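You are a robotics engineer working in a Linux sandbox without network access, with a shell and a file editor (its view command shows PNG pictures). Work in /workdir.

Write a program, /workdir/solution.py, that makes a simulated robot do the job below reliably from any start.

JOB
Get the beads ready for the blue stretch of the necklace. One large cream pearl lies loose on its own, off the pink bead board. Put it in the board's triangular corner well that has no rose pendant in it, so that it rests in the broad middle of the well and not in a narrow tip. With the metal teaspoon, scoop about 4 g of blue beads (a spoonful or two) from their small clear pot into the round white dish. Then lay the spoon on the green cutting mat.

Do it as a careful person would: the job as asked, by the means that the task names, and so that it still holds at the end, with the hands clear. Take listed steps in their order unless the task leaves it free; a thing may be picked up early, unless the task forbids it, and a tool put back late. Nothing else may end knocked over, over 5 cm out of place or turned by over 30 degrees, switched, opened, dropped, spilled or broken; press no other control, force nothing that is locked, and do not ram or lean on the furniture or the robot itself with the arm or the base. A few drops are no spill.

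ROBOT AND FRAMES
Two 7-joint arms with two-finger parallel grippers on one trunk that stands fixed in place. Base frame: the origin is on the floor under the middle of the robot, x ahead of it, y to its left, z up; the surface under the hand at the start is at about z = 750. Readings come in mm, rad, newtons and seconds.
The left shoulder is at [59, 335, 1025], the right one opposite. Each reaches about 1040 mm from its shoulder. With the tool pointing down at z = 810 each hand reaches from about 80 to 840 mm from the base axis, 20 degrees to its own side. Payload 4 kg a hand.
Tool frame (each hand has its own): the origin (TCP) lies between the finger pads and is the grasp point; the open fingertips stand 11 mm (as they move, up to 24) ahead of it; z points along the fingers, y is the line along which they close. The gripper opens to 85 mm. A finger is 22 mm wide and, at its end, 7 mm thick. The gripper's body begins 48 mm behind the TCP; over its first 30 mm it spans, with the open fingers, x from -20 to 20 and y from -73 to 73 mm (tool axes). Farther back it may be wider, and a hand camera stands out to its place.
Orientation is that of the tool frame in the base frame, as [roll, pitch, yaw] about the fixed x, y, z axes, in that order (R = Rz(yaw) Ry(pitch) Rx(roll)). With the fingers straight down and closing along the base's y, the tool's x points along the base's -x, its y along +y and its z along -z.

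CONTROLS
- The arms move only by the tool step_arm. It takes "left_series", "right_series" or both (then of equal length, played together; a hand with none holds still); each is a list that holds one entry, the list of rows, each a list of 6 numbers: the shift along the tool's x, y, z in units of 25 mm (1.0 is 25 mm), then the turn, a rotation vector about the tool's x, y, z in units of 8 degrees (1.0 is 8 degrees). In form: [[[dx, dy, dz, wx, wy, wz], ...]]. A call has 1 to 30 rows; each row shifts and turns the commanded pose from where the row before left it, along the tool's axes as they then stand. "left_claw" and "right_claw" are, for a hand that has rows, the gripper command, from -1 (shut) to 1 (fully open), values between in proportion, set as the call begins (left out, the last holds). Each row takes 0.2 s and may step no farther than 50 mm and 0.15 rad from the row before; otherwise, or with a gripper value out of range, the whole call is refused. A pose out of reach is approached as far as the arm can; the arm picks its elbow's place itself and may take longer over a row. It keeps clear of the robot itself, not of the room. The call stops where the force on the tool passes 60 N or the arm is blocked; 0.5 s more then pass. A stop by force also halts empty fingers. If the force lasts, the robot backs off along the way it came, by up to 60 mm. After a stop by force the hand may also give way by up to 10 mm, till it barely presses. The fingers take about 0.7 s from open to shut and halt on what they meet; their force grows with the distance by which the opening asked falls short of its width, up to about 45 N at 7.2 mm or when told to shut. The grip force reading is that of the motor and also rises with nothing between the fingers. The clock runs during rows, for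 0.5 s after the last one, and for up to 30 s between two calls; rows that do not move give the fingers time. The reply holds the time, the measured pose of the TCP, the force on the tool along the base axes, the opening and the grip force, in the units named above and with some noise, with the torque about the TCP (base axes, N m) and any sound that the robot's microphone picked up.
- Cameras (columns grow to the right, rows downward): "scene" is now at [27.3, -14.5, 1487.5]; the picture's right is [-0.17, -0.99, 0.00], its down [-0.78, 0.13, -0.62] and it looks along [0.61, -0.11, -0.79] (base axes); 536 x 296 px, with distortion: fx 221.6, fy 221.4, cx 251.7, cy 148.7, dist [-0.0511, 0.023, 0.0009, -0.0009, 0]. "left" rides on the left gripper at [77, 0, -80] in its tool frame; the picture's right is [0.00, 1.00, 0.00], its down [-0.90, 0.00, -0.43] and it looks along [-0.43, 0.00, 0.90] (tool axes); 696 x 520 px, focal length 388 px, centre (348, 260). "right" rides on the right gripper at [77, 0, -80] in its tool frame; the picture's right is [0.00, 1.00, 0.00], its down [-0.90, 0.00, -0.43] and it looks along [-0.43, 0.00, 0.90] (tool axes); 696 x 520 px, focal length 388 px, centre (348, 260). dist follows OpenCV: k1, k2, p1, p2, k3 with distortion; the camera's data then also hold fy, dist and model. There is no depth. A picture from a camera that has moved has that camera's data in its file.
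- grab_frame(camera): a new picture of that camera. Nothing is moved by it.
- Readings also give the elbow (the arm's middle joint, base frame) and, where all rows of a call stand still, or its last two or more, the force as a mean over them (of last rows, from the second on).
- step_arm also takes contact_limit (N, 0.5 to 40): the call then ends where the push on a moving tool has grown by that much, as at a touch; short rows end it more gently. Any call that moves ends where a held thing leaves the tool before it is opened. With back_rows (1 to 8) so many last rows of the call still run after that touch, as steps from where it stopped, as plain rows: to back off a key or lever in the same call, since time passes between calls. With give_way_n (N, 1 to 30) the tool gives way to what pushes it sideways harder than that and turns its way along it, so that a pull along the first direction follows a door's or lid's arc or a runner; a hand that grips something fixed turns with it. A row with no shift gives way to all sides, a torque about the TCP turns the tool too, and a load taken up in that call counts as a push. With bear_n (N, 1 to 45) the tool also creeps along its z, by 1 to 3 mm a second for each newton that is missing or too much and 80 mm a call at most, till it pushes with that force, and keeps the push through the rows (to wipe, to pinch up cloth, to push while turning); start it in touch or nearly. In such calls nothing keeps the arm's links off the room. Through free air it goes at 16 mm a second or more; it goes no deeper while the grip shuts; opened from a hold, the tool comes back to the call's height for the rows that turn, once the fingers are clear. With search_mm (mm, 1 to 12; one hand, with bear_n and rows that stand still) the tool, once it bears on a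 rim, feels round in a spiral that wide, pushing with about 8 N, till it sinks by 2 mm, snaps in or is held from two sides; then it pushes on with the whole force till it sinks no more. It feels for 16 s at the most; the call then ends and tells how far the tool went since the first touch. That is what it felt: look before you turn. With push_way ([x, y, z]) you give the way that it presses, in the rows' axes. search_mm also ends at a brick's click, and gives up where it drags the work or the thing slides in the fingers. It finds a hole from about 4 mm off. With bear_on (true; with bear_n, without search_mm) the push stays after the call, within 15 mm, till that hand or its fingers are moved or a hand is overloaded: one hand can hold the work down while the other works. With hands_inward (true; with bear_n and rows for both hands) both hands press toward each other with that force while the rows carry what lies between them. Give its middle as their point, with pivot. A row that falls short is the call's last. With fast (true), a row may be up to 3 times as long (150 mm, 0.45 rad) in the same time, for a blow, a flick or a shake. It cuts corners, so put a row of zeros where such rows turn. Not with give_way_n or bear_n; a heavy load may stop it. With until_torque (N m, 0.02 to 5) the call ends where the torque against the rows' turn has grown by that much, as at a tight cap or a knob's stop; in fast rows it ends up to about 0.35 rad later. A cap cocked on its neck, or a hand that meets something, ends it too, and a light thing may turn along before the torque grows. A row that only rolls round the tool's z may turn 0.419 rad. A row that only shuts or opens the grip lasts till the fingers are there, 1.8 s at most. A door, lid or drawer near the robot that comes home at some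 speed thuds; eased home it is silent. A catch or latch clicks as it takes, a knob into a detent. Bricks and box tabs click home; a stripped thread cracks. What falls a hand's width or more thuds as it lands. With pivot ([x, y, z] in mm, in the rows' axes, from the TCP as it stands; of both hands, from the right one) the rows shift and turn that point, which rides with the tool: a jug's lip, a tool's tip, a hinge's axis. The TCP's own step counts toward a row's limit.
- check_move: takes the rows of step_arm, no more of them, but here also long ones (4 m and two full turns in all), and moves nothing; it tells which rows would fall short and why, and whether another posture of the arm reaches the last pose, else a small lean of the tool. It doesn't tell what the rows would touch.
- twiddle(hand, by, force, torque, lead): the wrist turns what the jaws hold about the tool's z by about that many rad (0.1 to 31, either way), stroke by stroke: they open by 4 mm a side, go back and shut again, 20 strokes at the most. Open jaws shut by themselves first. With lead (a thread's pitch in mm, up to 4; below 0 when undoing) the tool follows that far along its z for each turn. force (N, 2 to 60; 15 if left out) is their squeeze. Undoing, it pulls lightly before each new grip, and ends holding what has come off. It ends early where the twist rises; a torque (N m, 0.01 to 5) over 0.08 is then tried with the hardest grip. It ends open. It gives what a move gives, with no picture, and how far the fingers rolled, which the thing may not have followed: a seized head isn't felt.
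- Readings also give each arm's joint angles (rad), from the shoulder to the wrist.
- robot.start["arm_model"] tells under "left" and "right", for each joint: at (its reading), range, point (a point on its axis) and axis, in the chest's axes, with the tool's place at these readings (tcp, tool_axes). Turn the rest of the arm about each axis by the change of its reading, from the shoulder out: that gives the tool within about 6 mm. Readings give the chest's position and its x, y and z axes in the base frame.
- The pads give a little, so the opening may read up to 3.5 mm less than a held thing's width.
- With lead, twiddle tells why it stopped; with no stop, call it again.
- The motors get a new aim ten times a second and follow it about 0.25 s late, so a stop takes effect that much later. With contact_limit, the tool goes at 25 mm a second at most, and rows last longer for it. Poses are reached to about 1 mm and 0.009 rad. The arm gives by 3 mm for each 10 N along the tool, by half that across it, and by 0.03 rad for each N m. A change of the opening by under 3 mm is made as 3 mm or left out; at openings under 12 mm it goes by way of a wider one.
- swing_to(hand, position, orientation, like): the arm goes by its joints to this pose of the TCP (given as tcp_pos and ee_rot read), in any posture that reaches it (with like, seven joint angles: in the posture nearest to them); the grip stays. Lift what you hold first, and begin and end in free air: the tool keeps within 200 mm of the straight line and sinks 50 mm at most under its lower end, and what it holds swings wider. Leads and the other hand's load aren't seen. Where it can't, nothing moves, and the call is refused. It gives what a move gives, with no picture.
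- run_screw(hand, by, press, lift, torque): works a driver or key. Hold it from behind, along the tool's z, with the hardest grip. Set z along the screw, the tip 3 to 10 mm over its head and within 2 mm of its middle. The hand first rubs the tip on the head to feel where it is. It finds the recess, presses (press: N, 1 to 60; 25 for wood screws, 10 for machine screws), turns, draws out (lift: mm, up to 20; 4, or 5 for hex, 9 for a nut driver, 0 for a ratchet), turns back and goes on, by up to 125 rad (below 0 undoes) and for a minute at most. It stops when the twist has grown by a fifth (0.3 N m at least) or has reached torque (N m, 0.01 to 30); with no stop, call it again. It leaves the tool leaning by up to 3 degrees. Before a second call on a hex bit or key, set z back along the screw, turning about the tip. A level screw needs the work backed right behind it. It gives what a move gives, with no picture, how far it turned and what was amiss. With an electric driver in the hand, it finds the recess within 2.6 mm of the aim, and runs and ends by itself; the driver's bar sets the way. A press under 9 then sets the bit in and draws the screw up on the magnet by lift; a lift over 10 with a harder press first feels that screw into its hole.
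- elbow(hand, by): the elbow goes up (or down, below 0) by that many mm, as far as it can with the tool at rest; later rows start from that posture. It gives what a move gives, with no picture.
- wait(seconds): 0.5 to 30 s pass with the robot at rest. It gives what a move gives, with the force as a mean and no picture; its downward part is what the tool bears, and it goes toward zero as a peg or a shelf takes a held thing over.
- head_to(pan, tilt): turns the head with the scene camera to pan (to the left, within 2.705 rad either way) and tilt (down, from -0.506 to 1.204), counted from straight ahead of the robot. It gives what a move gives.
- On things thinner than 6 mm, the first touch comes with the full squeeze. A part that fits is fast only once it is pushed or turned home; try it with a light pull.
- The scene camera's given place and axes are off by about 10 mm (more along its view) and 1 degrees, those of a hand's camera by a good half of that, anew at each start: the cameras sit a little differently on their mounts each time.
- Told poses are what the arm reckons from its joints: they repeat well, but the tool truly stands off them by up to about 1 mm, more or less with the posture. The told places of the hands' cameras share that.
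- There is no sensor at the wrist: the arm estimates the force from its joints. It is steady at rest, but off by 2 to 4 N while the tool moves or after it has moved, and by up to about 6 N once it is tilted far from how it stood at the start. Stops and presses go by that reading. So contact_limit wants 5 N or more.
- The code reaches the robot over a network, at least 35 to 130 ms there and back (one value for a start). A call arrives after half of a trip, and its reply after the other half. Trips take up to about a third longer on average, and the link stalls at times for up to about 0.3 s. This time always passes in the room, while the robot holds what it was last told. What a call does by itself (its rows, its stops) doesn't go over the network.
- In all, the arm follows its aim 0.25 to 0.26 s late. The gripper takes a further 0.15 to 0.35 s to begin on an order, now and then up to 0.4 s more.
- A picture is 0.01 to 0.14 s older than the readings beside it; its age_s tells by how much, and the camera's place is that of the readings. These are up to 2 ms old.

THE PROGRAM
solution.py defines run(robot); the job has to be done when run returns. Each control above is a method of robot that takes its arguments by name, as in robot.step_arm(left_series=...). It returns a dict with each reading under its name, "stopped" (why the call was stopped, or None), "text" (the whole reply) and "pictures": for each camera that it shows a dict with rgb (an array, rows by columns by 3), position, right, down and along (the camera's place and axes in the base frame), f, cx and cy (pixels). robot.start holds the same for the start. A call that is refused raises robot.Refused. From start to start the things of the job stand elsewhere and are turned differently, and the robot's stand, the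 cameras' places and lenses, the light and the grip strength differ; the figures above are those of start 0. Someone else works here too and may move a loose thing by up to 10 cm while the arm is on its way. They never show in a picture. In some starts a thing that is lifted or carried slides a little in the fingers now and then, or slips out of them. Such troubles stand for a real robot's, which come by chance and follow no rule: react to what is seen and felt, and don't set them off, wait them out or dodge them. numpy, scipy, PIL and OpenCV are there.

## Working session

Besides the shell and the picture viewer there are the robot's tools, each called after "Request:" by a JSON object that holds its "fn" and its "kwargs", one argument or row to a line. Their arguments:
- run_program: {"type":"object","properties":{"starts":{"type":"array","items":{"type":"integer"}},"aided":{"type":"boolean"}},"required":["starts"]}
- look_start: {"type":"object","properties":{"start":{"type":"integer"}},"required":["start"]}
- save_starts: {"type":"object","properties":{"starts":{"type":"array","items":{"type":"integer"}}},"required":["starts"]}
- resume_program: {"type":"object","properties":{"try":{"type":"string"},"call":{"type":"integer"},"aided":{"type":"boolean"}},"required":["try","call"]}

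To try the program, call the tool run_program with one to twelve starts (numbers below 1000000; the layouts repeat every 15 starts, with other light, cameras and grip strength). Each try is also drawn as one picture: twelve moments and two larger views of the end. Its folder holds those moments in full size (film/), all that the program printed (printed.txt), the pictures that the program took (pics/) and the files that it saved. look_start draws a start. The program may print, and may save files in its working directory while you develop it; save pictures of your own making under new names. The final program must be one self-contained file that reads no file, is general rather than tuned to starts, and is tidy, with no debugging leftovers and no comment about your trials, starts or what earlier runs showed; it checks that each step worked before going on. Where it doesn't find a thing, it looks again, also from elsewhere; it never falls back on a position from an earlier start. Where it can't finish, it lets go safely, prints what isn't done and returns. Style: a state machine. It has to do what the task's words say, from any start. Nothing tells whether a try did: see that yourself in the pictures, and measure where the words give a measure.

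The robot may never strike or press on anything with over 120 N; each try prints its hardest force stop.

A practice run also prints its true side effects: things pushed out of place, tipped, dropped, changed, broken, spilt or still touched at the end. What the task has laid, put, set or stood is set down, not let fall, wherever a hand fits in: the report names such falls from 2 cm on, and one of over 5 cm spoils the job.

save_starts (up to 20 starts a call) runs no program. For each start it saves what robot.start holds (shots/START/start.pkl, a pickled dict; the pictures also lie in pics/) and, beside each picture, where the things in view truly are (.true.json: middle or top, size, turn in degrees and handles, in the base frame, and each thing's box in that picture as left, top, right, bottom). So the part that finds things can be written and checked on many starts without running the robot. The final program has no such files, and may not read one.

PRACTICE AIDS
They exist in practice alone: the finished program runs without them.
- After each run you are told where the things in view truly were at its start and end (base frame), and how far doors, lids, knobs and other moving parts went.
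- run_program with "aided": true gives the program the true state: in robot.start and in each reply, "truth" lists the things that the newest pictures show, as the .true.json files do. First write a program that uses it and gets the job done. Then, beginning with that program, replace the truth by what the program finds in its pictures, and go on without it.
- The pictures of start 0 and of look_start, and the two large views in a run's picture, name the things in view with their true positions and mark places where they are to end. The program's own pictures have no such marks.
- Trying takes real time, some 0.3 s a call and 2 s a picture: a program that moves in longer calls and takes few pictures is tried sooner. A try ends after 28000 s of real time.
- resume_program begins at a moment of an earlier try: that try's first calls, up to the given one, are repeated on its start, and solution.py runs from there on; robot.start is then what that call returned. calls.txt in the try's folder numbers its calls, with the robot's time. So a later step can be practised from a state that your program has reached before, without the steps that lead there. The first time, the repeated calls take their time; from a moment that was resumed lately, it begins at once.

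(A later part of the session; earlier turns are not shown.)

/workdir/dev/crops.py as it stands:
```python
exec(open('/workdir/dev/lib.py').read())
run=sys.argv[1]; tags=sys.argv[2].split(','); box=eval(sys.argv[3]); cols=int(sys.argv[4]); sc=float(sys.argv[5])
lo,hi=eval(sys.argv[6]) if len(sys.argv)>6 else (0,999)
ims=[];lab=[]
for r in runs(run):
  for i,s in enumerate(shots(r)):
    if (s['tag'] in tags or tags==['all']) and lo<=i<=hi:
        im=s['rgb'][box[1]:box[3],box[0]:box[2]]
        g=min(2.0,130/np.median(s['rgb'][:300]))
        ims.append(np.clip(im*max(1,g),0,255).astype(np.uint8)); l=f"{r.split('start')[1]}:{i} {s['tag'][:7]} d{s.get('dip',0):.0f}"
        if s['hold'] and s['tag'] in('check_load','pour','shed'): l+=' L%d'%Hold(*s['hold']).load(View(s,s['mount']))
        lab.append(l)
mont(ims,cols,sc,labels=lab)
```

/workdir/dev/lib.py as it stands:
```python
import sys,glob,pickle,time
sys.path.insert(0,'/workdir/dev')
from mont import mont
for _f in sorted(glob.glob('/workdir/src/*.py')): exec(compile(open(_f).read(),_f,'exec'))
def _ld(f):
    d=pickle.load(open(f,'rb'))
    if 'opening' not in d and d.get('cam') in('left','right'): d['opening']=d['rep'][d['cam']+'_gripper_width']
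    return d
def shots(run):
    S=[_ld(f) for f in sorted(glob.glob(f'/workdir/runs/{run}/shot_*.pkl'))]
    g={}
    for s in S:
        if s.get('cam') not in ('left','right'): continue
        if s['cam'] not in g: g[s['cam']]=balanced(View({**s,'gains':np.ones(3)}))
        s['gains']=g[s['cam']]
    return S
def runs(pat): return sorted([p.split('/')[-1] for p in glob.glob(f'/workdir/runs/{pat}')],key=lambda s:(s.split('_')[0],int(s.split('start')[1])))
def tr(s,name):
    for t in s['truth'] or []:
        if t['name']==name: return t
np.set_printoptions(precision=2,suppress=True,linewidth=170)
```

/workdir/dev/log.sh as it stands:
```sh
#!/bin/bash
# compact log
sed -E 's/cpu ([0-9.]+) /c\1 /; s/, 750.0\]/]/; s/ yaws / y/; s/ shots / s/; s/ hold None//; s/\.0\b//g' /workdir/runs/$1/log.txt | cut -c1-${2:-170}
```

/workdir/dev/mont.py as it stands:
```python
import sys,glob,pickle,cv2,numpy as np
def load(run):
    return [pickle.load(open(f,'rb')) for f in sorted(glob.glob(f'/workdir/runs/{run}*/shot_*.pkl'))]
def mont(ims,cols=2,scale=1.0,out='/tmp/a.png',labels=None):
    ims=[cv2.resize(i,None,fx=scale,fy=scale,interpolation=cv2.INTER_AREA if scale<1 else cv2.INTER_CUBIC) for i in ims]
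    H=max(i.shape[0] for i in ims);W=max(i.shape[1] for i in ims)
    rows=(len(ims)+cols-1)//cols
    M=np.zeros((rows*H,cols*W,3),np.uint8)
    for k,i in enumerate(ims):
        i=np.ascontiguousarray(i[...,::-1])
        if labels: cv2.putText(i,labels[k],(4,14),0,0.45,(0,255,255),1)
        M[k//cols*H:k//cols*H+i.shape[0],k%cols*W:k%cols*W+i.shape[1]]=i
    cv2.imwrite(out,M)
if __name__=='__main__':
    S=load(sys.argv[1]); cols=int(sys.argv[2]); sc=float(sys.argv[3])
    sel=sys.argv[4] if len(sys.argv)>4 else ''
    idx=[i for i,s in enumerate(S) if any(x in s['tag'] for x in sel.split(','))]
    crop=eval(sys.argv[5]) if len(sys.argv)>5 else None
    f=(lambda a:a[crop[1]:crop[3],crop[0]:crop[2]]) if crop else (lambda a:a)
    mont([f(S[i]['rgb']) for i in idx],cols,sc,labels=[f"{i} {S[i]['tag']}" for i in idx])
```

Request:
{"fn": "run_program", "kwargs": {
  "starts": [57,4,8,11],
  "aided": true
}}

```text
start 57: the program ran to its end; ended at 589 s after 343 calls; force stops 0; side effects: none; picture: runs/028_start57/film.png
truly, at the start (base frame, mm): 8 mm cream pearl bead middle [550.0, -210.0, 754.0], turned -90.0 degrees; bead board corner well top [694.0, -142.0, 755.0], turned -90.0 degrees; teaspoon middle [458.0, 217.0, 757.0], turned 172.0 degrees; pot of blue beads middle [545.0, -22.0, 780.0], turned 163.0 degrees; sorting dish middle [517.0, 114.0, 766.0], turned 81.0 degrees; cutting mat middle [818.0, -50.0, 751.0], turned -90.0 degrees; rose pendant middle [680.0, 15.0, 769.0], turned -90.0 degrees; beading line spool middle [771.0, 166.0, 773.0], turned -90.0 degrees; cream pearl bead middle [728.0, 15.0, 766.0], turned 157.0 degrees; cream pearl bead middle [742.0, 25.0, 766.0], turned -100.0 degrees; cream pearl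 bead middle [698.0, -87.0, 766.0], turned -100.0 degrees; cream pearl bead middle [696.0, -82.0, 766.0], turned -44.0 degrees; 4 mm silver ring lid middle [819.0, 123.0, 767.0], turned to -0.0 degrees (shut 0.0, open 105.0); 4 mm gold ring lid middle [819.0, 91.0, 767.0], turned to -0.0 degrees (shut 0.0, open 105.0); pliers middle [678.0, -488.0, 758.0], turned -20.0 degrees; 5 mm silver ring lid middle [840.0, 124.0, 767.0], turned to -0.0 degrees (shut 0.0, open 105.0)
truly, at the end (base frame, mm): 8 mm cream pearl bead middle [693.0, -144.0, 759.0], turned -90.0 degrees; bead board corner well top [694.0, -143.0, 755.0], turned -89.0 degrees; teaspoon middle [679.0, 147.0, 760.0], turned -45.0 degrees; pot of blue beads middle [545.0, -23.0, 780.0], turned 162.0 degrees; sorting dish middle [517.0, 114.0, 766.0], turned 81.0 degrees; cutting mat middle [818.0, -50.0, 751.0], turned -90.0 degrees
truly, parts that move: 4 mm silver ring lid turns from 0 (shut) to 105 (open) degrees: -0 at the start, -0 to -0 on the way, -0 at the end; 4 mm gold ring lid turns from 0 (shut) to 105 (open) degrees: -0 at the start, -0 to -0 on the way, -0 at the end; 5 mm silver ring lid turns from 0 (shut) to 105 (open) degrees: -0 at the start, -0 to -0 on the way, -0 at the end; bead organiser lid turns from 0 (shut) to 110 (open) degrees: -0 at the start, -0 to -0 on the way, -0 at the end; 5 mm gold ring lid turns from 0 (shut) to 105 (open) degrees: -0 at the start, -0 to -0 on the way, -0 at the end; 6 mm silver ring lid turns from 0 (shut) to 105 (open) degrees: -0 at the start, -0 to -0 on the way, -0 at the end; 6 mm gold ring lid turns from 0 (shut) to 105 (open) degrees: -0 at the start, -0 to -0 on the way, -0 at the end; 7 mm silver ring lid turns from 0 (shut) to 105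 (open) degrees: -0 at the start, -0 to -0 on the way, -0 at the end
scoop: dropped for practice
scoop: dropped for practice
take_spoon: stopped in row 7 (left hand): the held thing left the tool; the commanded pose is now the measured one
pour: dropped for practice
The job is done; the dish holds 16 beads, about 3.7 g.

start 4: the program ran to its end; ended at 738 s after 438 calls; force stops 0; side effects: none; picture: runs/028_start4/film.png
truly, at the start (base frame, mm): 8 mm cream pearl bead middle [600.0, -210.0, 754.0], turned -90.0 degrees; bead board corner well top [744.0, -142.0, 755.0], turned -90.0 degrees; teaspoon middle [497.0, 356.0, 757.0], turned -52.0 degrees; pot of blue beads middle [531.0, -141.0, 780.0], turned -44.0 degrees; sorting dish middle [418.0, 71.0, 766.0], turned 177.0 degrees; cutting mat middle [868.0, -50.0, 751.0], turned -90.0 degrees; rose pendant middle [730.0, 15.0, 769.0], turned -90.0 degrees; beading line spool middle [821.0, 166.0, 773.0], turned -90.0 degrees; pliers middle [728.0, -488.0, 758.0], turned -20.0 degrees
truly, at the end (base frame, mm): bead board corner well top [745.0, -143.0, 755.0], turned -89.0 degrees; teaspoon middle [732.0, 161.0, 760.0], turned 45.0 degrees; pot of blue beads middle [528.0, -138.0, 780.0], turned -44.0 degrees; sorting dish middle [418.0, 71.0, 766.0], turned 177.0 degrees; cutting mat middle [868.0, -50.0, 751.0], turned -90.0 degrees
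truly, parts that move: 4 mm silver ring lid turns from 0 (shut) to 105 (open) degrees: -0 at the start, -0 to -0 on the way, -0 at the end; 4 mm gold ring lid turns from 0 (shut) to 105 (open) degrees: -0 at the start, -0 to -0 on the way, -0 at the end; 5 mm silver ring lid turns from 0 (shut) to 105 (open) degrees: -0 at the start, -0 to -0 on the way, -0 at the end; 5 mm gold ring lid turns from 0 (shut) to 105 (open) degrees: -0 at the start, -0 to -0 on the way, -0 at the end; 6 mm silver ring lid turns from 0 (shut) to 105 (open) degrees: -0 at the start, -0 to -0 on the way, -0 at the end; 6 mm gold ring lid turns from 0 (shut) to 105 (open) degrees: -0 at the start, -0 to -0 on the way, -0 at the end; 7 mm silver ring lid turns from 0 (shut) to 105 (open) degrees: -0 at the start, -0 to -0 on the way, -0 at the end; beading line end turns from 0 (shut) to 150 (open) degrees: 0 at the start, 0 to 0 on the way, 0 at the end
take_spoon: the spoon is not where it was seen
scoop: dropped for practice
scoop: dropped for practice
pour: dropped for practice
free_spoon: the fingers missed
The job is done; the dish holds 16 beads, about 3.7 g.

start 8: the program ran to its end; ended at 943 s after 564 calls; force stops 0; side effects: none; picture: runs/028_start8/film.png
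truly, at the start (base frame, mm): 8 mm cream pearl bead middle [500.0, -260.0, 754.0], turned -90.0 degrees; bead board corner well top [644.0, -192.0, 755.0], turned -90.0 degrees; teaspoon middle [436.0, 312.0, 757.0], turned 2.0 degrees; pot of blue beads middle [444.0, -18.0, 780.0], turned -110.0 degrees; sorting dish middle [328.0, 134.0, 766.0], turned 172.0 degrees; cutting mat middle [768.0, -100.0, 751.0], turned -90.0 degrees; rose pendant middle [630.0, -35.0, 769.0], turned -90.0 degrees; gold eye pin middle [716.0, -106.0, 756.0], turned -90.0 degrees; 8 mm purple pearl bead middle [750.0, -384.0, 758.0], turned -86.0 degrees; 8 mm purple pearl bead middle [747.0, -393.0, 758.0], turned -171.0 degrees; bead design board middle [766.0, -107.0, 759.0], turned -90.0 degrees; beading line spool middle [721.0, 116.0, 773.0], turned -90.0 degrees; pliers middle [628.0, -538.0, 758.0], turned -20.0 degrees; 10 mm pink pearl bead middle [787.0, -353.0, 759.0], turned -88.0 degrees; 10 mm pink pearl bead middle [792.0, -338.0, 759.0], turned -43.0 degrees; 10 mm pink pearl bead middle [799.0, -330.0, 759.0], turned -167.0 degrees
truly, at the end (base frame, mm): bead board corner well top [644.0, -193.0, 755.0], turned -89.0 degrees; teaspoon middle [616.0, 111.0, 760.0], turned 60.0 degrees; pot of blue beads middle [430.0, -34.0, 780.0], turned -102.0 degrees; sorting dish middle [328.0, 134.0, 766.0], turned 173.0 degrees; cutting mat middle [768.0, -100.0, 751.0], turned -90.0 degrees; gift box lid middle [600.0, 720.0, 758.0], turned -94.0 degrees
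truly, parts that move: 4 mm silver ring lid turns from 0 (shut) to 105 (open) degrees: -0 at the start, -0 to -0 on the way, -0 at the end; 4 mm gold ring lid turns from 0 (shut) to 105 (open) degrees: -0 at the start, -0 to -0 on the way, -0 at the end; 5 mm silver ring lid turns from 0 (shut) to 105 (open) degrees: -0 at the start, -0 to -0 on the way, -0 at the end; 5 mm gold ring lid turns from 0 (shut) to 105 (open) degrees: -0 at the start, -0 to -0 on the way, -0 at the end; 6 mm silver ring lid turns from 0 (shut) to 105 (open) degrees: -0 at the start, -0 to -0 on the way, -0 at the end; 6 mm gold ring lid turns from 0 (shut) to 105 (open) degrees: -0 at the start, -0 to -0 on the way, -0 at the end; 7 mm silver ring lid turns from 0 (shut) to 105 (open) degrees: -0 at the start, -0 to -0 on the way, -0 at the end; beading line end turns from 0 (shut) to 150 (open) degrees: 0 at the start, 0 to 0 on the way, 0 at the end
scoop: dropped for practice
aim_at_pot: the right hand cannot get there
pour: the right hand has no way to go on
pour: the right hand has no way to go on
put_back: stopped in row 20 (right hand): the held thing left the tool; the commanded pose is now the measured one
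plan_spoon: there is no free place from which to take the spoon
scoop: dropped for practice
take_spoon: stopped in row 5 (right hand): the held thing left the tool; the commanded pose is now the measured one
pour: dropped for practice
free_spoon: the fingers missed
free_spoon: the fingers missed
The job is done; the dish holds 17 beads, about 3.9 g.

start 11: the program ran to its end; ended at 556 s after 344 calls; force stops 0; side effects: none; picture: runs/028_start11/film.png
truly, at the start (base frame, mm): 8 mm cream pearl bead middle [550.0, -160.0, 754.0], turned -90.0 degrees; bead board corner well top [694.0, -92.0, 755.0], turned -90.0 degrees; teaspoon middle [518.0, 366.0, 757.0], turned -17.0 degrees; pot of blue beads middle [470.0, 87.0, 780.0], turned -147.0 degrees; sorting dish middle [501.0, 220.0, 766.0], turned -29.0 degrees; cutting mat middle [818.0, 0.0, 751.0], turned -90.0 degrees; gold lobster clasp middle [721.0, -24.0, 766.0], turned -76.0 degrees; rose pendant middle [680.0, 65.0, 769.0], turned -90.0 degrees; gold eye pin middle [763.0, -12.0, 756.0], turned 84.0 degrees; gold head pin middle [760.0, -9.0, 756.0], turned -97.0 degrees; gold eye pin middle [766.0, -7.0, 756.0], turned -90.0 degrees; gold head pin middle [776.0, -8.0, 756.0], turned -91.0 degrees; inner strung pearl middle [752.0, 207.0, 757.0], turned -154.0 degrees; inner strung pearl middle [754.0, 202.0, 757.0], turned -150.0 degrees; beading line spool middle [771.0, 216.0, 773.0], turned -90.0 degrees; bead design board middle [816.0, -7.0, 759.0], turned -90.0 degrees
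truly, at the end (base frame, mm): 8 mm cream pearl bead middle [692.0, -94.0, 759.0], turned -90.0 degrees; bead board corner well top [694.0, -93.0, 755.0], turned -89.0 degrees; teaspoon middle [682.0, 194.0, 760.0], turned -45.0 degrees; pot of blue beads middle [466.0, 85.0, 780.0], turned -150.0 degrees; sorting dish middle [501.0, 221.0, 766.0], turned -29.0 degrees; cutting mat middle [818.0, 0.0, 751.0], turned -90.0 degrees
truly, parts that move: 4 mm silver ring lid turns from 0 (shut) to 105 (open) degrees: -0 at the start, -0 to -0 on the way, -0 at the end; 4 mm gold ring lid turns from 0 (shut) to 105 (open) degrees: -0 at the start, -0 to -0 on the way, -0 at the end; 5 mm silver ring lid turns from 0 (shut) to 105 (open) degrees: -0 at the start, -0 to -0 on the way, -0 at the end; 5 mm gold ring lid turns from 0 (shut) to 105 (open) degrees: -0 at the start, -0 to -0 on the way, -0 at the end; 6 mm silver ring lid turns from 0 (shut) to 105 (open) degrees: -0 at the start, -0 to -0 on the way, -0 at the end; 6 mm gold ring lid turns from 0 (shut) to 105 (open) degrees: -0 at the start, -0 to -0 on the way, -0 at the end
scoop: dropped for practice
put_back: stopped in row 7 (left hand): the held thing left the tool; the commanded pose is now the measured one
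scoop: dropped for practice
put_back: stopped in row 6 (left hand): the held thing left the tool; the commanded pose is now the measured one
take_spoon: stopped in row 6 (left hand): the held thing left the tool; the commanded pose is now the measured one
pour: dropped for practice
The job is done; the dish holds 16 beads, about 3.7 g.
```

```bash
cd /workdir; for s in 57 4 8 11; do echo == $s; grep -E "plan \[|DROP|leaning|SETBACK|free_spoon|put_back|look_in|weigh|sound" runs/028_start$s/log.txt | sed -E 's/cpu ([0-9.]+) /c\1 /; s/, 750.0\]/]/; s/ yaws .*//; s/ shots / s/; s/ hold None//; s/\.0\b//g; s/; the commanded.*//' | cut -c1-170; done
```

```text
== 57
 178 plan [(23, 6, 48), (-10, 40, 72), (12, 62, 10), None]
 183.8 DROP at (23, 6, 48)
 189.6 SETBACK dropped for practice
 209.8    leaning [[534, -45, 741], 240, 52] [{'centre': [561, 2, 809], 'yaw': -121, 'tilt': 50}]
 209.8 look_in_vessels right c0.4 s26 pot [546.2, -22.1] w 85.1 beads 0
 239.1 free_spoon left c0.2 s26 pot [546.2, -22.1] hold [110, 0, 0, 0] w 7.3 beads 0
 250.9 put_back left c0.3 s27 pot [546.2, -22.1] w 22.8 beads 0
 279.3 DROP at (-10, 40, 72)
 285.2 SETBACK dropped for practice
 306.2    leaning [[538, -53, 749], 249, 48] [{'centre': [559, 5, 811], 'yaw': -116, 'tilt': 51}]
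 306.2 look_in_vessels right c0.4 s35 pot [545.5, -22.6] w 85.1 beads 0
 335.4 free_spoon left c0.2 s35 pot [545.5, -22.6] hold [110, 0, 0, 0] w 7.6 beads 0
 347.2 put_back left c0.4 s36 pot [545.5, -22.6] w 23.1 beads 0
 368.6 SETBACK stopped in row 7 (left hand): the held thing left the tool
 382.2    leaning None [{'centre': [481, 226, 757], 'yaw': -151, 'tilt': 18}]
 382.2 look_in_vessels left c0.4 s41 pot [545.5, -22.6] w 85.1 beads 0
 440.7 DROP at (12, 62, 10)
 446.7 SETBACK dropped for practice
 459.4    leaning [[503, 114, 774], 236, 5] [{'centre': [545, 179, 782], 'yaw': -125, 'tilt': 17}]
 459.4 look_in_vessels left c0.3 s52 pot [546.6, -22.8] w 85.1 beads 0
 486.1 free_spoon left c0.1 s52 pot [546.6, -22.8] hold [98, 0, 0, 0] w 7.6 beads 0
 497.6 put_back left c0.3 s53 pot [546.6, -22.8] w 22.8 beads 0
 524.7 weigh left c0.2 s59 pot [546.6, -22.8] hold [97.3, -0.9, -0.4, -0] w 7.6 beads 12
 568 weigh left c0.2 s67 pot [544.4, -23.5] hold [97, -0.8, 0.1, -0] w 7.6 beads 16
== 4
 144.8 SETBACK the spoon is not where it was seen
 200.9 plan [(-7, 6, 72), (23, 6, 48), (10, 21, 36), None]
 204.6 DROP at (-7, 6, 72)
 210.3 SETBACK dropped for practice
 223.8    leaning [[534, -134, 756], 437, 55] [{'centre': [524, -177, 817], 'yaw': 80, 'tilt': 59}]
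 223.8 look_in_vessels right c0.3 s29 pot [531.1, -140.7] w 85.3 beads 0
 244.7 free_spoon right c0.1 s29 pot [531.1, -140.7] hold [98, 0, 0, 0] w 7.6 beads 0
 257.7 put_back right c0.3 s30 pot [531.1, -140.7] w 24.1 beads 0
 290.3 DROP at (23, 6, 48)
 296.3 SETBACK dropped for practice
 309.3    leaning [[524, -120, 752], 465, 50] [{'centre': [537, -165, 808], 'yaw': 105, 'tilt': 52}]
 309.3 look_in_vessels right c0.3 s38 pot [530.8, -141.6] w 85.3 beads 0
 331.1 free_spoon right c0.1 s38 pot [530.8, -141.6] hold [98, 0, 0, 0] w 7.6 beads 0
 344.3 put_back right c0.3 s39 pot [530.8, -141.6] w 24.1 beads 0
 388.8 DROP at (10, 21, 36)
 394.7 SETBACK dropped for practice
 415.3    leaning [[424, 65, 756], 346, 25] [{'centre': [359, 81, 781], 'yaw': -17, 'tilt': 22}]
 415.3 look_in_vessels left c0.4 s49 pot [528.6, -138.2] w 85.3 beads 0
 438.8 SETBACK the fingers missed
 438.8 free_spoon left c0.1 s49 pot [528.6, -138.2] w 36 beads 0
 453.7    leaning [[415, 49, 743], 324, 28] [{'centre': [365, 87, 780], 'yaw': -39, 'tilt': 21}]
 453.7 look_in_vessels left c0.4 s52 pot [528.6, -138.2] w 85.3 beads 0
 485.6 free_spoon right c0.2 s52 pot [528.6, -138.2] hold [110, -20, 0, 0] w 8.3 beads 0
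 497.6 put_back right c0.3 s52 pot [528.6, -138.2] w 18.7 beads 0
 525.5 weigh right c0.2 s59 pot [528.6, -138.2] hold [97.4, -1.2, 0.9, 0] w 7.6 beads 14
 586.4 weigh right c0.2 s69 pot [530, -136.5] hold [79.4, -2.9, -0, 0] w 6.8 beads 14
 598.4 put_back right c0.3 s70 pot [530, -136.5] w 22.7 beads 14
 716.3 weigh right c0.2 s89 pot [529.3, -139] hold [91.4, -0.9, 0, 0] w 6.8 beads 16
== 8
 165.7 plan [(25, 22, 38), (-7, 6, 72), (12, 62, 10), None]
 172.9 DROP at (25, 22, 38)
 178.7 SETBACK dropped for practice
 190.7    leaning [[420, -9, 753], 512, 46] [{'centre': [465, -30, 808], 'yaw': 149, 'tilt': 50}]
 190.7 look_in_vessels right c0.3 s26 pot [444.2, -17.4] w 84.9 beads 0
 213.9 free_spoon right c0.1 s26 pot [444.2, -17.4] hold [110, 0, 0, 0] w 8.1 beads 0
 227.5 put_back right c0.3 s27 pot [444.2, -17.4] w 24.4 beads 0
 258.2 SETBACK the right hand cannot get there
 259.3 SETBACK the right hand has no way to go on
 260.7 SETBACK the right hand has no way to go on
 266.8 SETBACK stopped in row 20 (right hand): the held thing left the tool
 266.8 put_back right c0.3 s32 pot [444.2, -17.4] hold [96.9, -1.8, -0.1, 0] w 0 beads 0
 289.9    leaning None [{'centre': [402, 267, 757], 'yaw': 19, 'tilt': 18}]
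 289.9 look_in_vessels left c0.4 s35 pot [444.2, -17.4] w 85.1 beads 0
 311.4 SETBACK there is no free place from which to take the spoon
 333.2    leaning None [{'centre': [402, 267, 757], 'yaw': 19, 'tilt': 18}]
 333.2 look_in_vessels left c0.4 s41 pot [444.2, -17.4] w 85.1 beads 0
 385.1 DROP at (-7, 6, 72)
 390.4 SETBACK dropped for practice
 402.5    leaning [[430, -16, 748], 502, 58] [{'centre': [464, -40, 813], 'yaw': 136, 'tilt': 58}]
 402.5 look_in_vessels right c0.3 s51 pot [439.5, -16.7] w 85.1 beads 0
 425.3 free_spoon right c0.1 s51 pot [439.5, -16.7] hold [98, 0, 0, 0] w 7.1 beads 0
 438 put_back right c0.4 s52 pot [439.5, -16.7] w 22.8 beads 0
 457.8 SETBACK stopped in row 5 (right hand): the held thing left the tool
 462.3 look_in_vessels right c0 s54 pot [439.5, -16.7] w 6 beads 0
 573 DROP at (12, 62, 10)
 578.3 SETBACK dropped for practice
 590.6    leaning [[422, -26, 796], 296, 5] [{'centre': [370, 75, 785], 'yaw': 118, 'tilt': 26}]
 590.6 look_in_vessels right c0.3 s67 pot [435.9, -22.1] w 84.9 beads 0
 608.5 SETBACK the fingers missed
 608.5 free_spoon right c0.1 s67 pot [435.9, -22.1] w 36.1 beads 0
 626.8    leaning [[428, -23, 794], 299, 5] [{'centre': [370, 76, 784], 'yaw': 121, 'tilt': 25}]
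 626.8 look_in_vessels right c0.3 s70 pot [435.9, -22.1] w 85.1 beads 0
 644.7 SETBACK the fingers missed
 644.7 free_spoon right c0.1 s70 pot [435.9, -22.1] w 36.1 beads 0
 662.6    leaning None [{'centre': [365, 78, 783], 'yaw': 112, 'tilt': 23}]
 683.8    leaning [[335, 142, 765], 473, 15] [{'centre': [365, 78, 783], 'yaw': 112, 'tilt': 23}]
 683.8 look_in_vessels left c0.7 s76 pot [435.9, -22.1] w 85.1 beads 0
 722.9 free_spoon left c0.1 s76 pot [435.9, -22.1] hold [98, 0, 0, 0] w 7.6 beads 0
 734.8 put_back left c0.3 s77 pot [435.9, -22.1] w 22.8 beads 0
 760.2 weigh left c0.2 s83 pot [435.9, -22.1] hold [96.5, -0.5, 0.1, -0] w 7.1 beads 9
 794.8 weigh left c0.2 s90 pot [434.1, -23] hold [90.5, -0.2, 0.6, -0] w 7.1 beads 14
 867.6 put_back left c0.5 s99 pot [432.7, -26.8] w 22.1 beads 14
 922 weigh left c0.2 s110 pot [432.5, -27] hold [91.2, 2.5, -0.1, -0] w 7.1 beads 17
== 11
 157.2 plan [(-7, 6, 72), (23, 6, 48), (12, 62, 10), None]
 160.9 DROP at (-7, 6, 72)
 166.6 SETBACK dropped for practice
 179.7    leaning [[463, 75], 271, 56] [{'centre': [464, 119, 813], 'yaw': -76, 'tilt': 60}]
 179.7 look_in_vessels left c0.3 s26 pot [471.3, 86.7] w 84.8 beads 0
 200.8 free_spoon left c0.1 s26 pot [471.3, 86.7] hold [98, 0, 0, 0] w 7.2 beads 0
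 204.9 SETBACK stopped in row 7 (left hand): the held thing left the tool
 204.9 put_back left c0.3 s26 pot [471.3, 86.7] hold [98, 0, 0, 0] w 0 beads 0
 220.2    leaning None [{'centre': [530, 400, 757], 'yaw': -37, 'tilt': 18}]
 220.2 look_in_vessels left c0.3 s29 pot [471.3, 86.7] w 85.2 beads 0
 262.1 DROP at (23, 6, 48)
 267.9 SETBACK dropped for practice
 281    leaning [[465, 69, 749], 269, 52] [{'centre': [465, 113, 809], 'yaw': -89, 'tilt': 53}]
 281 look_in_vessels left c0.3 s38 pot [466, 87.9] w 85.2 beads 0
 302.4 free_spoon left c0.1 s38 pot [466, 87.9] hold [98, 0, 0, 0] w 7.5 beads 0
 306.8 SETBACK stopped in row 6 (left hand): the held thing left the tool
 306.8 put_back left c0.3 s39 pot [466, 87.9] hold [94.6, -2.7, -0.2, -0] w 0 beads 0
 311.5 look_in_vessels left c0 s39 pot [466, 87.9] w 6 beads 0
 341.1 SETBACK stopped in row 6 (left hand): the held thing left the tool
 345.2 look_in_vessels left c0 s42 pot [466, 87.9] w 6 beads 0
 402.8 DROP at (12, 62, 10)
 408.4 SETBACK dropped for practice
 421.5    leaning [[504, 223, 760], 280, 20] [{'centre': [494, 288, 783], 'yaw': -81, 'tilt': 24}]
 421.5 look_in_vessels left c0.4 s53 pot [464.8, 84.1] w 84.8 beads 0
 445.7 free_spoon left c0.1 s53 pot [464.8, 84.1] hold [98, 0, 0, 0] w 7.5 beads 0
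 457 put_back left c0.3 s54 pot [464.8, 84.1] w 23.1 beads 0
 482.2 weigh left c0.2 s60 pot [464.8, 84.1] hold [96.3, 2.7, 0.1, -0] w 7.2 beads 10
 537.3 weigh left c0.2 s70 pot [466.7, 82.8] hold [84.7, 3, 0.1, -0] w 6.8 beads 16
```

```bash
cd /workdir && dev/log.sh 028_start8 200 | sed -n 6,48p; python dev/crops.py 028_start8 all 0,0,696,520 4 0.55 26,41
```

```text
  92.7 plan_spoon right c1.5 s17 pot [444.3, -21.5] w 85.1 beads 0 y[0, 0] dip 0
 129.2 shift_spoon left c0.9 s18 pot [444.3, -21.5] w 22.8 beads 0 y[0, 0] dip 0
 133 plan_spoon right c0.5 s18 pot [444.3, -21.5] w 85.1 beads 0 y[0, 0] dip 0
 158.2 take_spoon right c0.9 s21 pot [444.3, -21.5] hold [98, 0, 0, 0] w 7.6 beads 0 y[0, 0] dip 0
 163.4 aim_at_pot right c0.5 s22 pot [444.2, -17.4] hold [96.3, -1.9, -0.2, -0] w 7.6 beads 0 y[150, 150] dip 0
 165.7 plan [(25, 22, 38), (-7, 6, 72), (12, 62, 10), None]
 172.9 DROP at (25, 22, 38)
 176.5 slide 16.3 0
 178.7 SETBACK dropped for practice
 178.7 scoop right c0 s23 pot [444.2, -17.4] hold [96.3, -1.9, -0.2, -0] w 0 beads 0 y[150, 150] dip 0
 182.4 recover right c0 s23 pot [444.2, -17.4] w 6 beads 0 y[150, 150] dip 0
 190.7    leaning [[420, -9, 753], 512, 46] [{'centre': [465, -30, 808], 'yaw': 149, 'tilt': 50}]
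 190.7 look_in_vessels right c0.3 s26 pot [444.2, -17.4] w 84.9 beads 0 y[150, 150] dip 0
 204.7 slide 8.5 8.1
 213.9 free_spoon right c0.1 s26 pot [444.2, -17.4] hold [110, 0, 0, 0] w 8.1 beads 0 y[150, 150] dip 0
 227.5 put_back right c0.3 s27 pot [444.2, -17.4] w 24.4 beads 0 y[150, 150] dip 0
 227.5 plan_spoon right c0.5 s27 pot [444.2, -17.4] w 24.4 beads 0 y[150, 150] dip 0
 227.5 check right hand would fall short: row 14 (row 14: the arm would meet the robot's body; short by 13 mm and 0.192 rad; another posture of the arm reaches the last pose)
 247.5 take_spoon right c0.9 s30 pot [444.2, -17.4] hold [98, 0, 0, 0] w 7.6 beads 0 y[150, 150] dip 0
 258.2 SETBACK the right hand cannot get there
 258.2 aim_at_pot right c1.1 s30 pot [444.2, -17.4] hold [98, 0, 0, 0] w 7.6 beads 0 y[150, 150] dip 0
 259.3 recover right c0 s30 pot [444.2, -17.4] hold [98, 0, 0, 0] w 7.6 beads 0 y[150, 150] dip 0
 259.3    load 1
 259.3 check_load right c0.1 s31 pot [444.2, -17.4] hold [97.1, -1.6, -0.1, 0] w 7.6 beads 0 y[150, 150] dip 0
 259.3 check right hand would fall short: row 5 (row 5: the arm would meet the robot's body; short by 4 mm and 0.07 rad; another posture of the arm reaches the last pose)
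 259.3 check right hand would fall short: row 5 (row 5: the arm would meet the robot's body; short by 13 mm and 0.192 rad; another posture of the arm reaches the last pose)
 259.3 check right hand would fall short: row 5 (row 5: the arm would meet the robot's body; short by 9 mm and 0.14 rad; another posture of the arm reaches the last pose)
 259.3 SETBACK the right hand has no way to go on
 259.3 pour right c0.1 s31 pot [444.2, -17.4] hold [97.1, -1.6, -0.1, 0] w 7.6 beads 0 y[150, 150] dip 0
 260.7 recover right c0 s31 pot [444.2, -17.4] hold [97.1, -1.6, -0.1, 0] w 7.6 beads 0 y[150, 150] dip 0
 260.7    load 1
 260.7 check_load right c0.1 s32 pot [444.2, -17.4] hold [96.9, -1.8, -0.1, 0] w 7.6 beads 0 y[150, 150] dip 0
 260.7 check right hand would fall short: row 5 (row 5: the arm would meet the robot's body; short by 9 mm and 0.14 rad; another posture of the arm reaches the last pose)
 260.7 check right hand would fall short: row 5 (row 5: the arm would meet the robot's body; short by 13 mm and 0.209 rad; another posture of the arm reaches the last pose)
 260.7 SETBACK the right hand has no way to go on
 260.7 pour right c0.1 s32 pot [444.2, -17.4] hold [96.9, -1.8, -0.1, 0] w 7.6 beads 0 y[150, 150] dip 0
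 262 recover right c0 s32 pot [444.2, -17.4] hold [96.9, -1.8, -0.1, 0] w 7.6 beads 0 y[150, 150] dip 0
 262 slide 7.6 0
 266.8 SETBACK stopped in row 20 (right hand): the held thing left the tool; the commanded pose is now the measured one
 266.8 put_back right c0.3 s32 pot [444.2, -17.4] hold [96.9, -1.8, -0.1, 0] w 0 beads 0 y[150, 150] dip 0
 270.7 recover right c0 s32 pot [444.2, -17.4] w 6 beads 0 y[150, 150] dip 0
 289.9    leaning None [{'centre': [402, 267, 757], 'yaw': 19, 'tilt': 18}]
 289.9 look_in_vessels left c0.4 s35 pot [444.2, -17.4] w 85.1 beads 0 y[150, 150] dip 0
```

View /tmp/a.png

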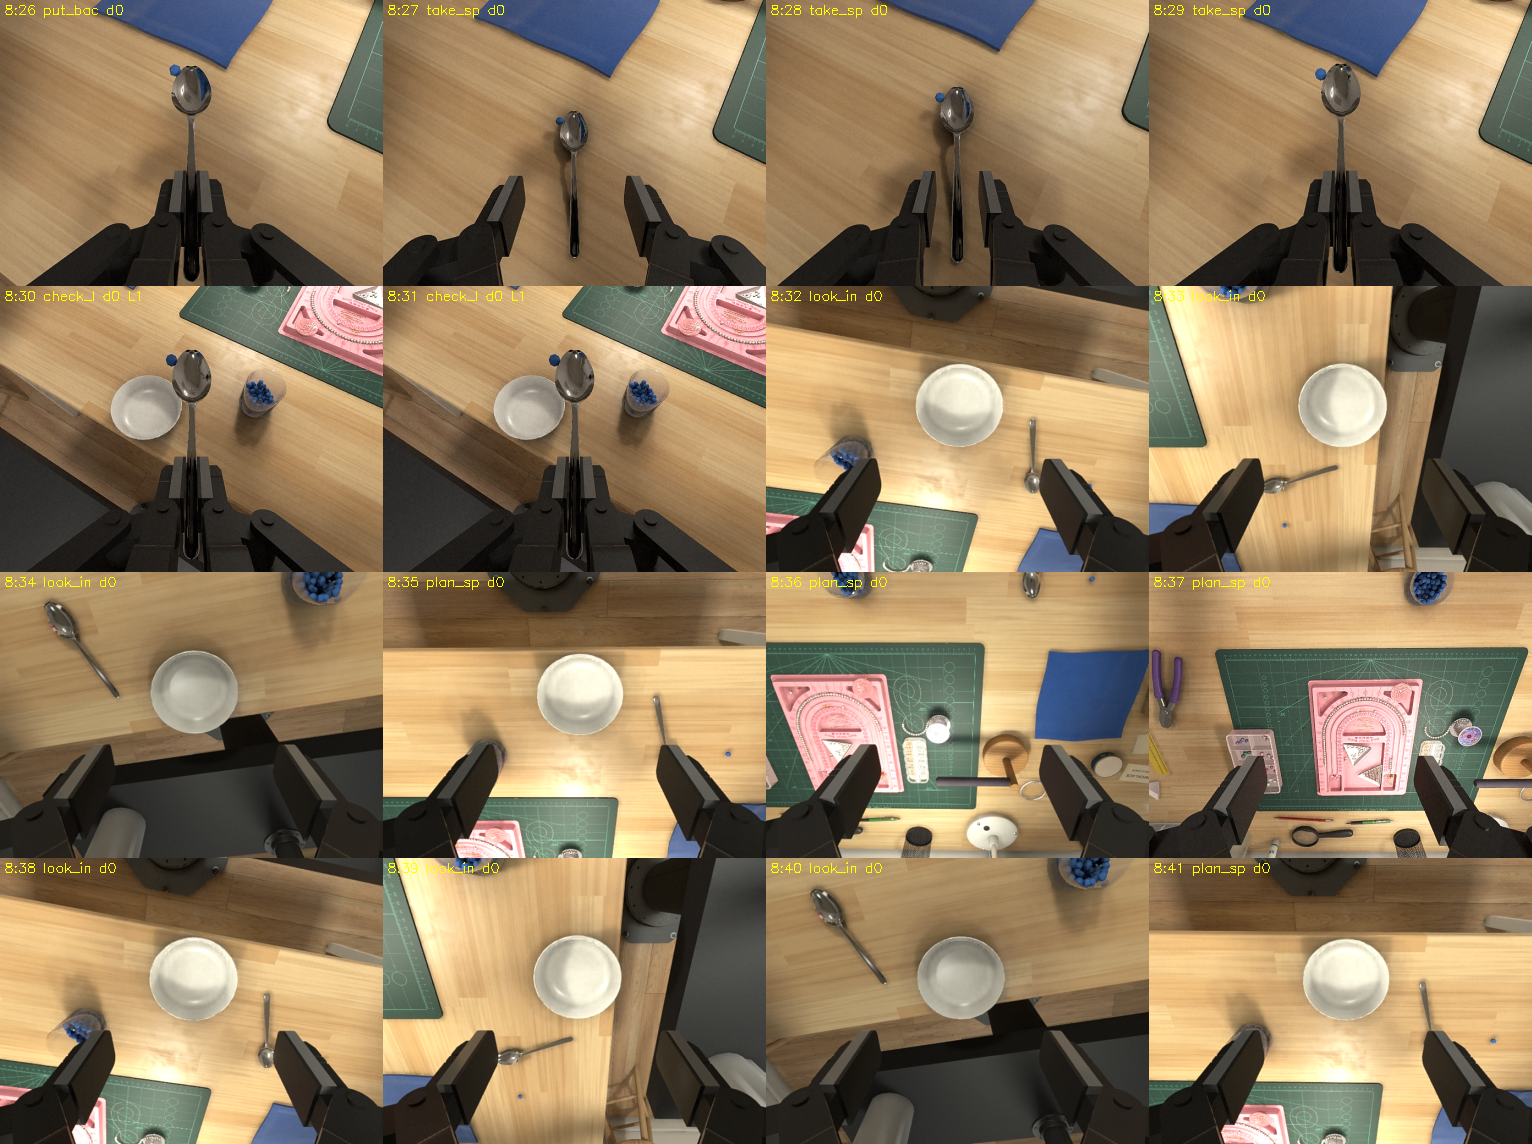

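```bash
cd /workdir && cat > dev/leans.py <<'E'
exec(open('/workdir/dev/lib.py').read())
def groups(pat):
    for r in runs(pat):
        S=shots(r); idx=[i for i,s in enumerate(S) if s['tag']=='look_in_vessels']
        for k in range(0,len(idx)-2,3):
            G=[S[i] for i in idx[k:k+3]]
            t=[tr(s,'teaspoon') for s in G if tr(s,'teaspoon')]
            yield r,idx[k],G,(t[0] if t else None)
if __name__=='__main__':
    ims=[];lab=[]
    for r,i,G,t in groups(sys.argv[1]):
        if t and 770<t['centre'][2]<795:
            print(r,i,t)
            for s in G:
                ims.append(s['rgb'][60:460,148:548]); lab.append(f"{r[4:]}:{i}")
    mont(ims,6,0.65,labels=lab)
E
python dev/leans.py '028*'
```

```text
028_start4 46 {'name': 'teaspoon', 'centre': [359.0, 81.0, 781.0], 'size': [140.0, 29.0, 14.0], 'yaw': -17.0, 'tilt': 22, 'foot_top_z': [748.0, 814.0], 'handles': [[341.0, 87.0, 788.0]]}
028_start4 49 {'name': 'teaspoon', 'centre': [365.0, 87.0, 780.0], 'size': [140.0, 29.0, 14.0], 'yaw': -39.0, 'tilt': 21, 'foot_top_z': [747.0, 813.0], 'handles': [[351.0, 98.0, 787.0]]}
028_start8 64 {'name': 'teaspoon', 'centre': [370.0, 75.0, 785.0], 'size': [140.0, 29.0, 14.0], 'yaw': 118.0, 'tilt': 26, 'foot_top_z': [748.0, 822.0], 'handles': [[378.0, 60.0, 793.0]]}
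028_start8 67 {'name': 'teaspoon', 'centre': [370.0, 76.0, 784.0], 'size': [140.0, 29.0, 14.0], 'yaw': 121.0, 'tilt': 25, 'foot_top_z': [748.0, 821.0], 'handles': [[379.0, 61.0, 793.0]]}
028_start8 70 {'name': 'teaspoon', 'centre': [365.0, 78.0, 783.0], 'size': [140.0, 29.0, 14.0], 'yaw': 112.0, 'tilt': 23, 'foot_top_z': [748.0, 817.0], 'handles': [[371.0, 62.0, 790.0]]}
028_start8 73 {'name': 'teaspoon', 'centre': [365.0, 78.0, 783.0], 'size': [140.0, 29.0, 14.0], 'yaw': 112.0, 'tilt': 23, 'foot_top_z': [748.0, 817.0], 'handles': [[371.0, 62.0, 790.0]]}
028_start11 50 {'name': 'teaspoon', 'centre': [494.0, 288.0, 783.0], 'size': [140.0, 29.0, 14.0], 'yaw': -81.0, 'tilt': 24, 'foot_top_z': [748.0, 818.0], 'handles': [[491.0, 306.0, 791.0]]}
028_start57 49 {'name': 'teaspoon', 'centre': [545.0, 179.0, 782.0], 'size': [140.0, 29.0, 14.0], 'yaw': -125.0, 'tilt': 17, 'foot_top_z': [754.0, 810.0], 'handles': [[556.0, 195.0, 787.0]]}
```

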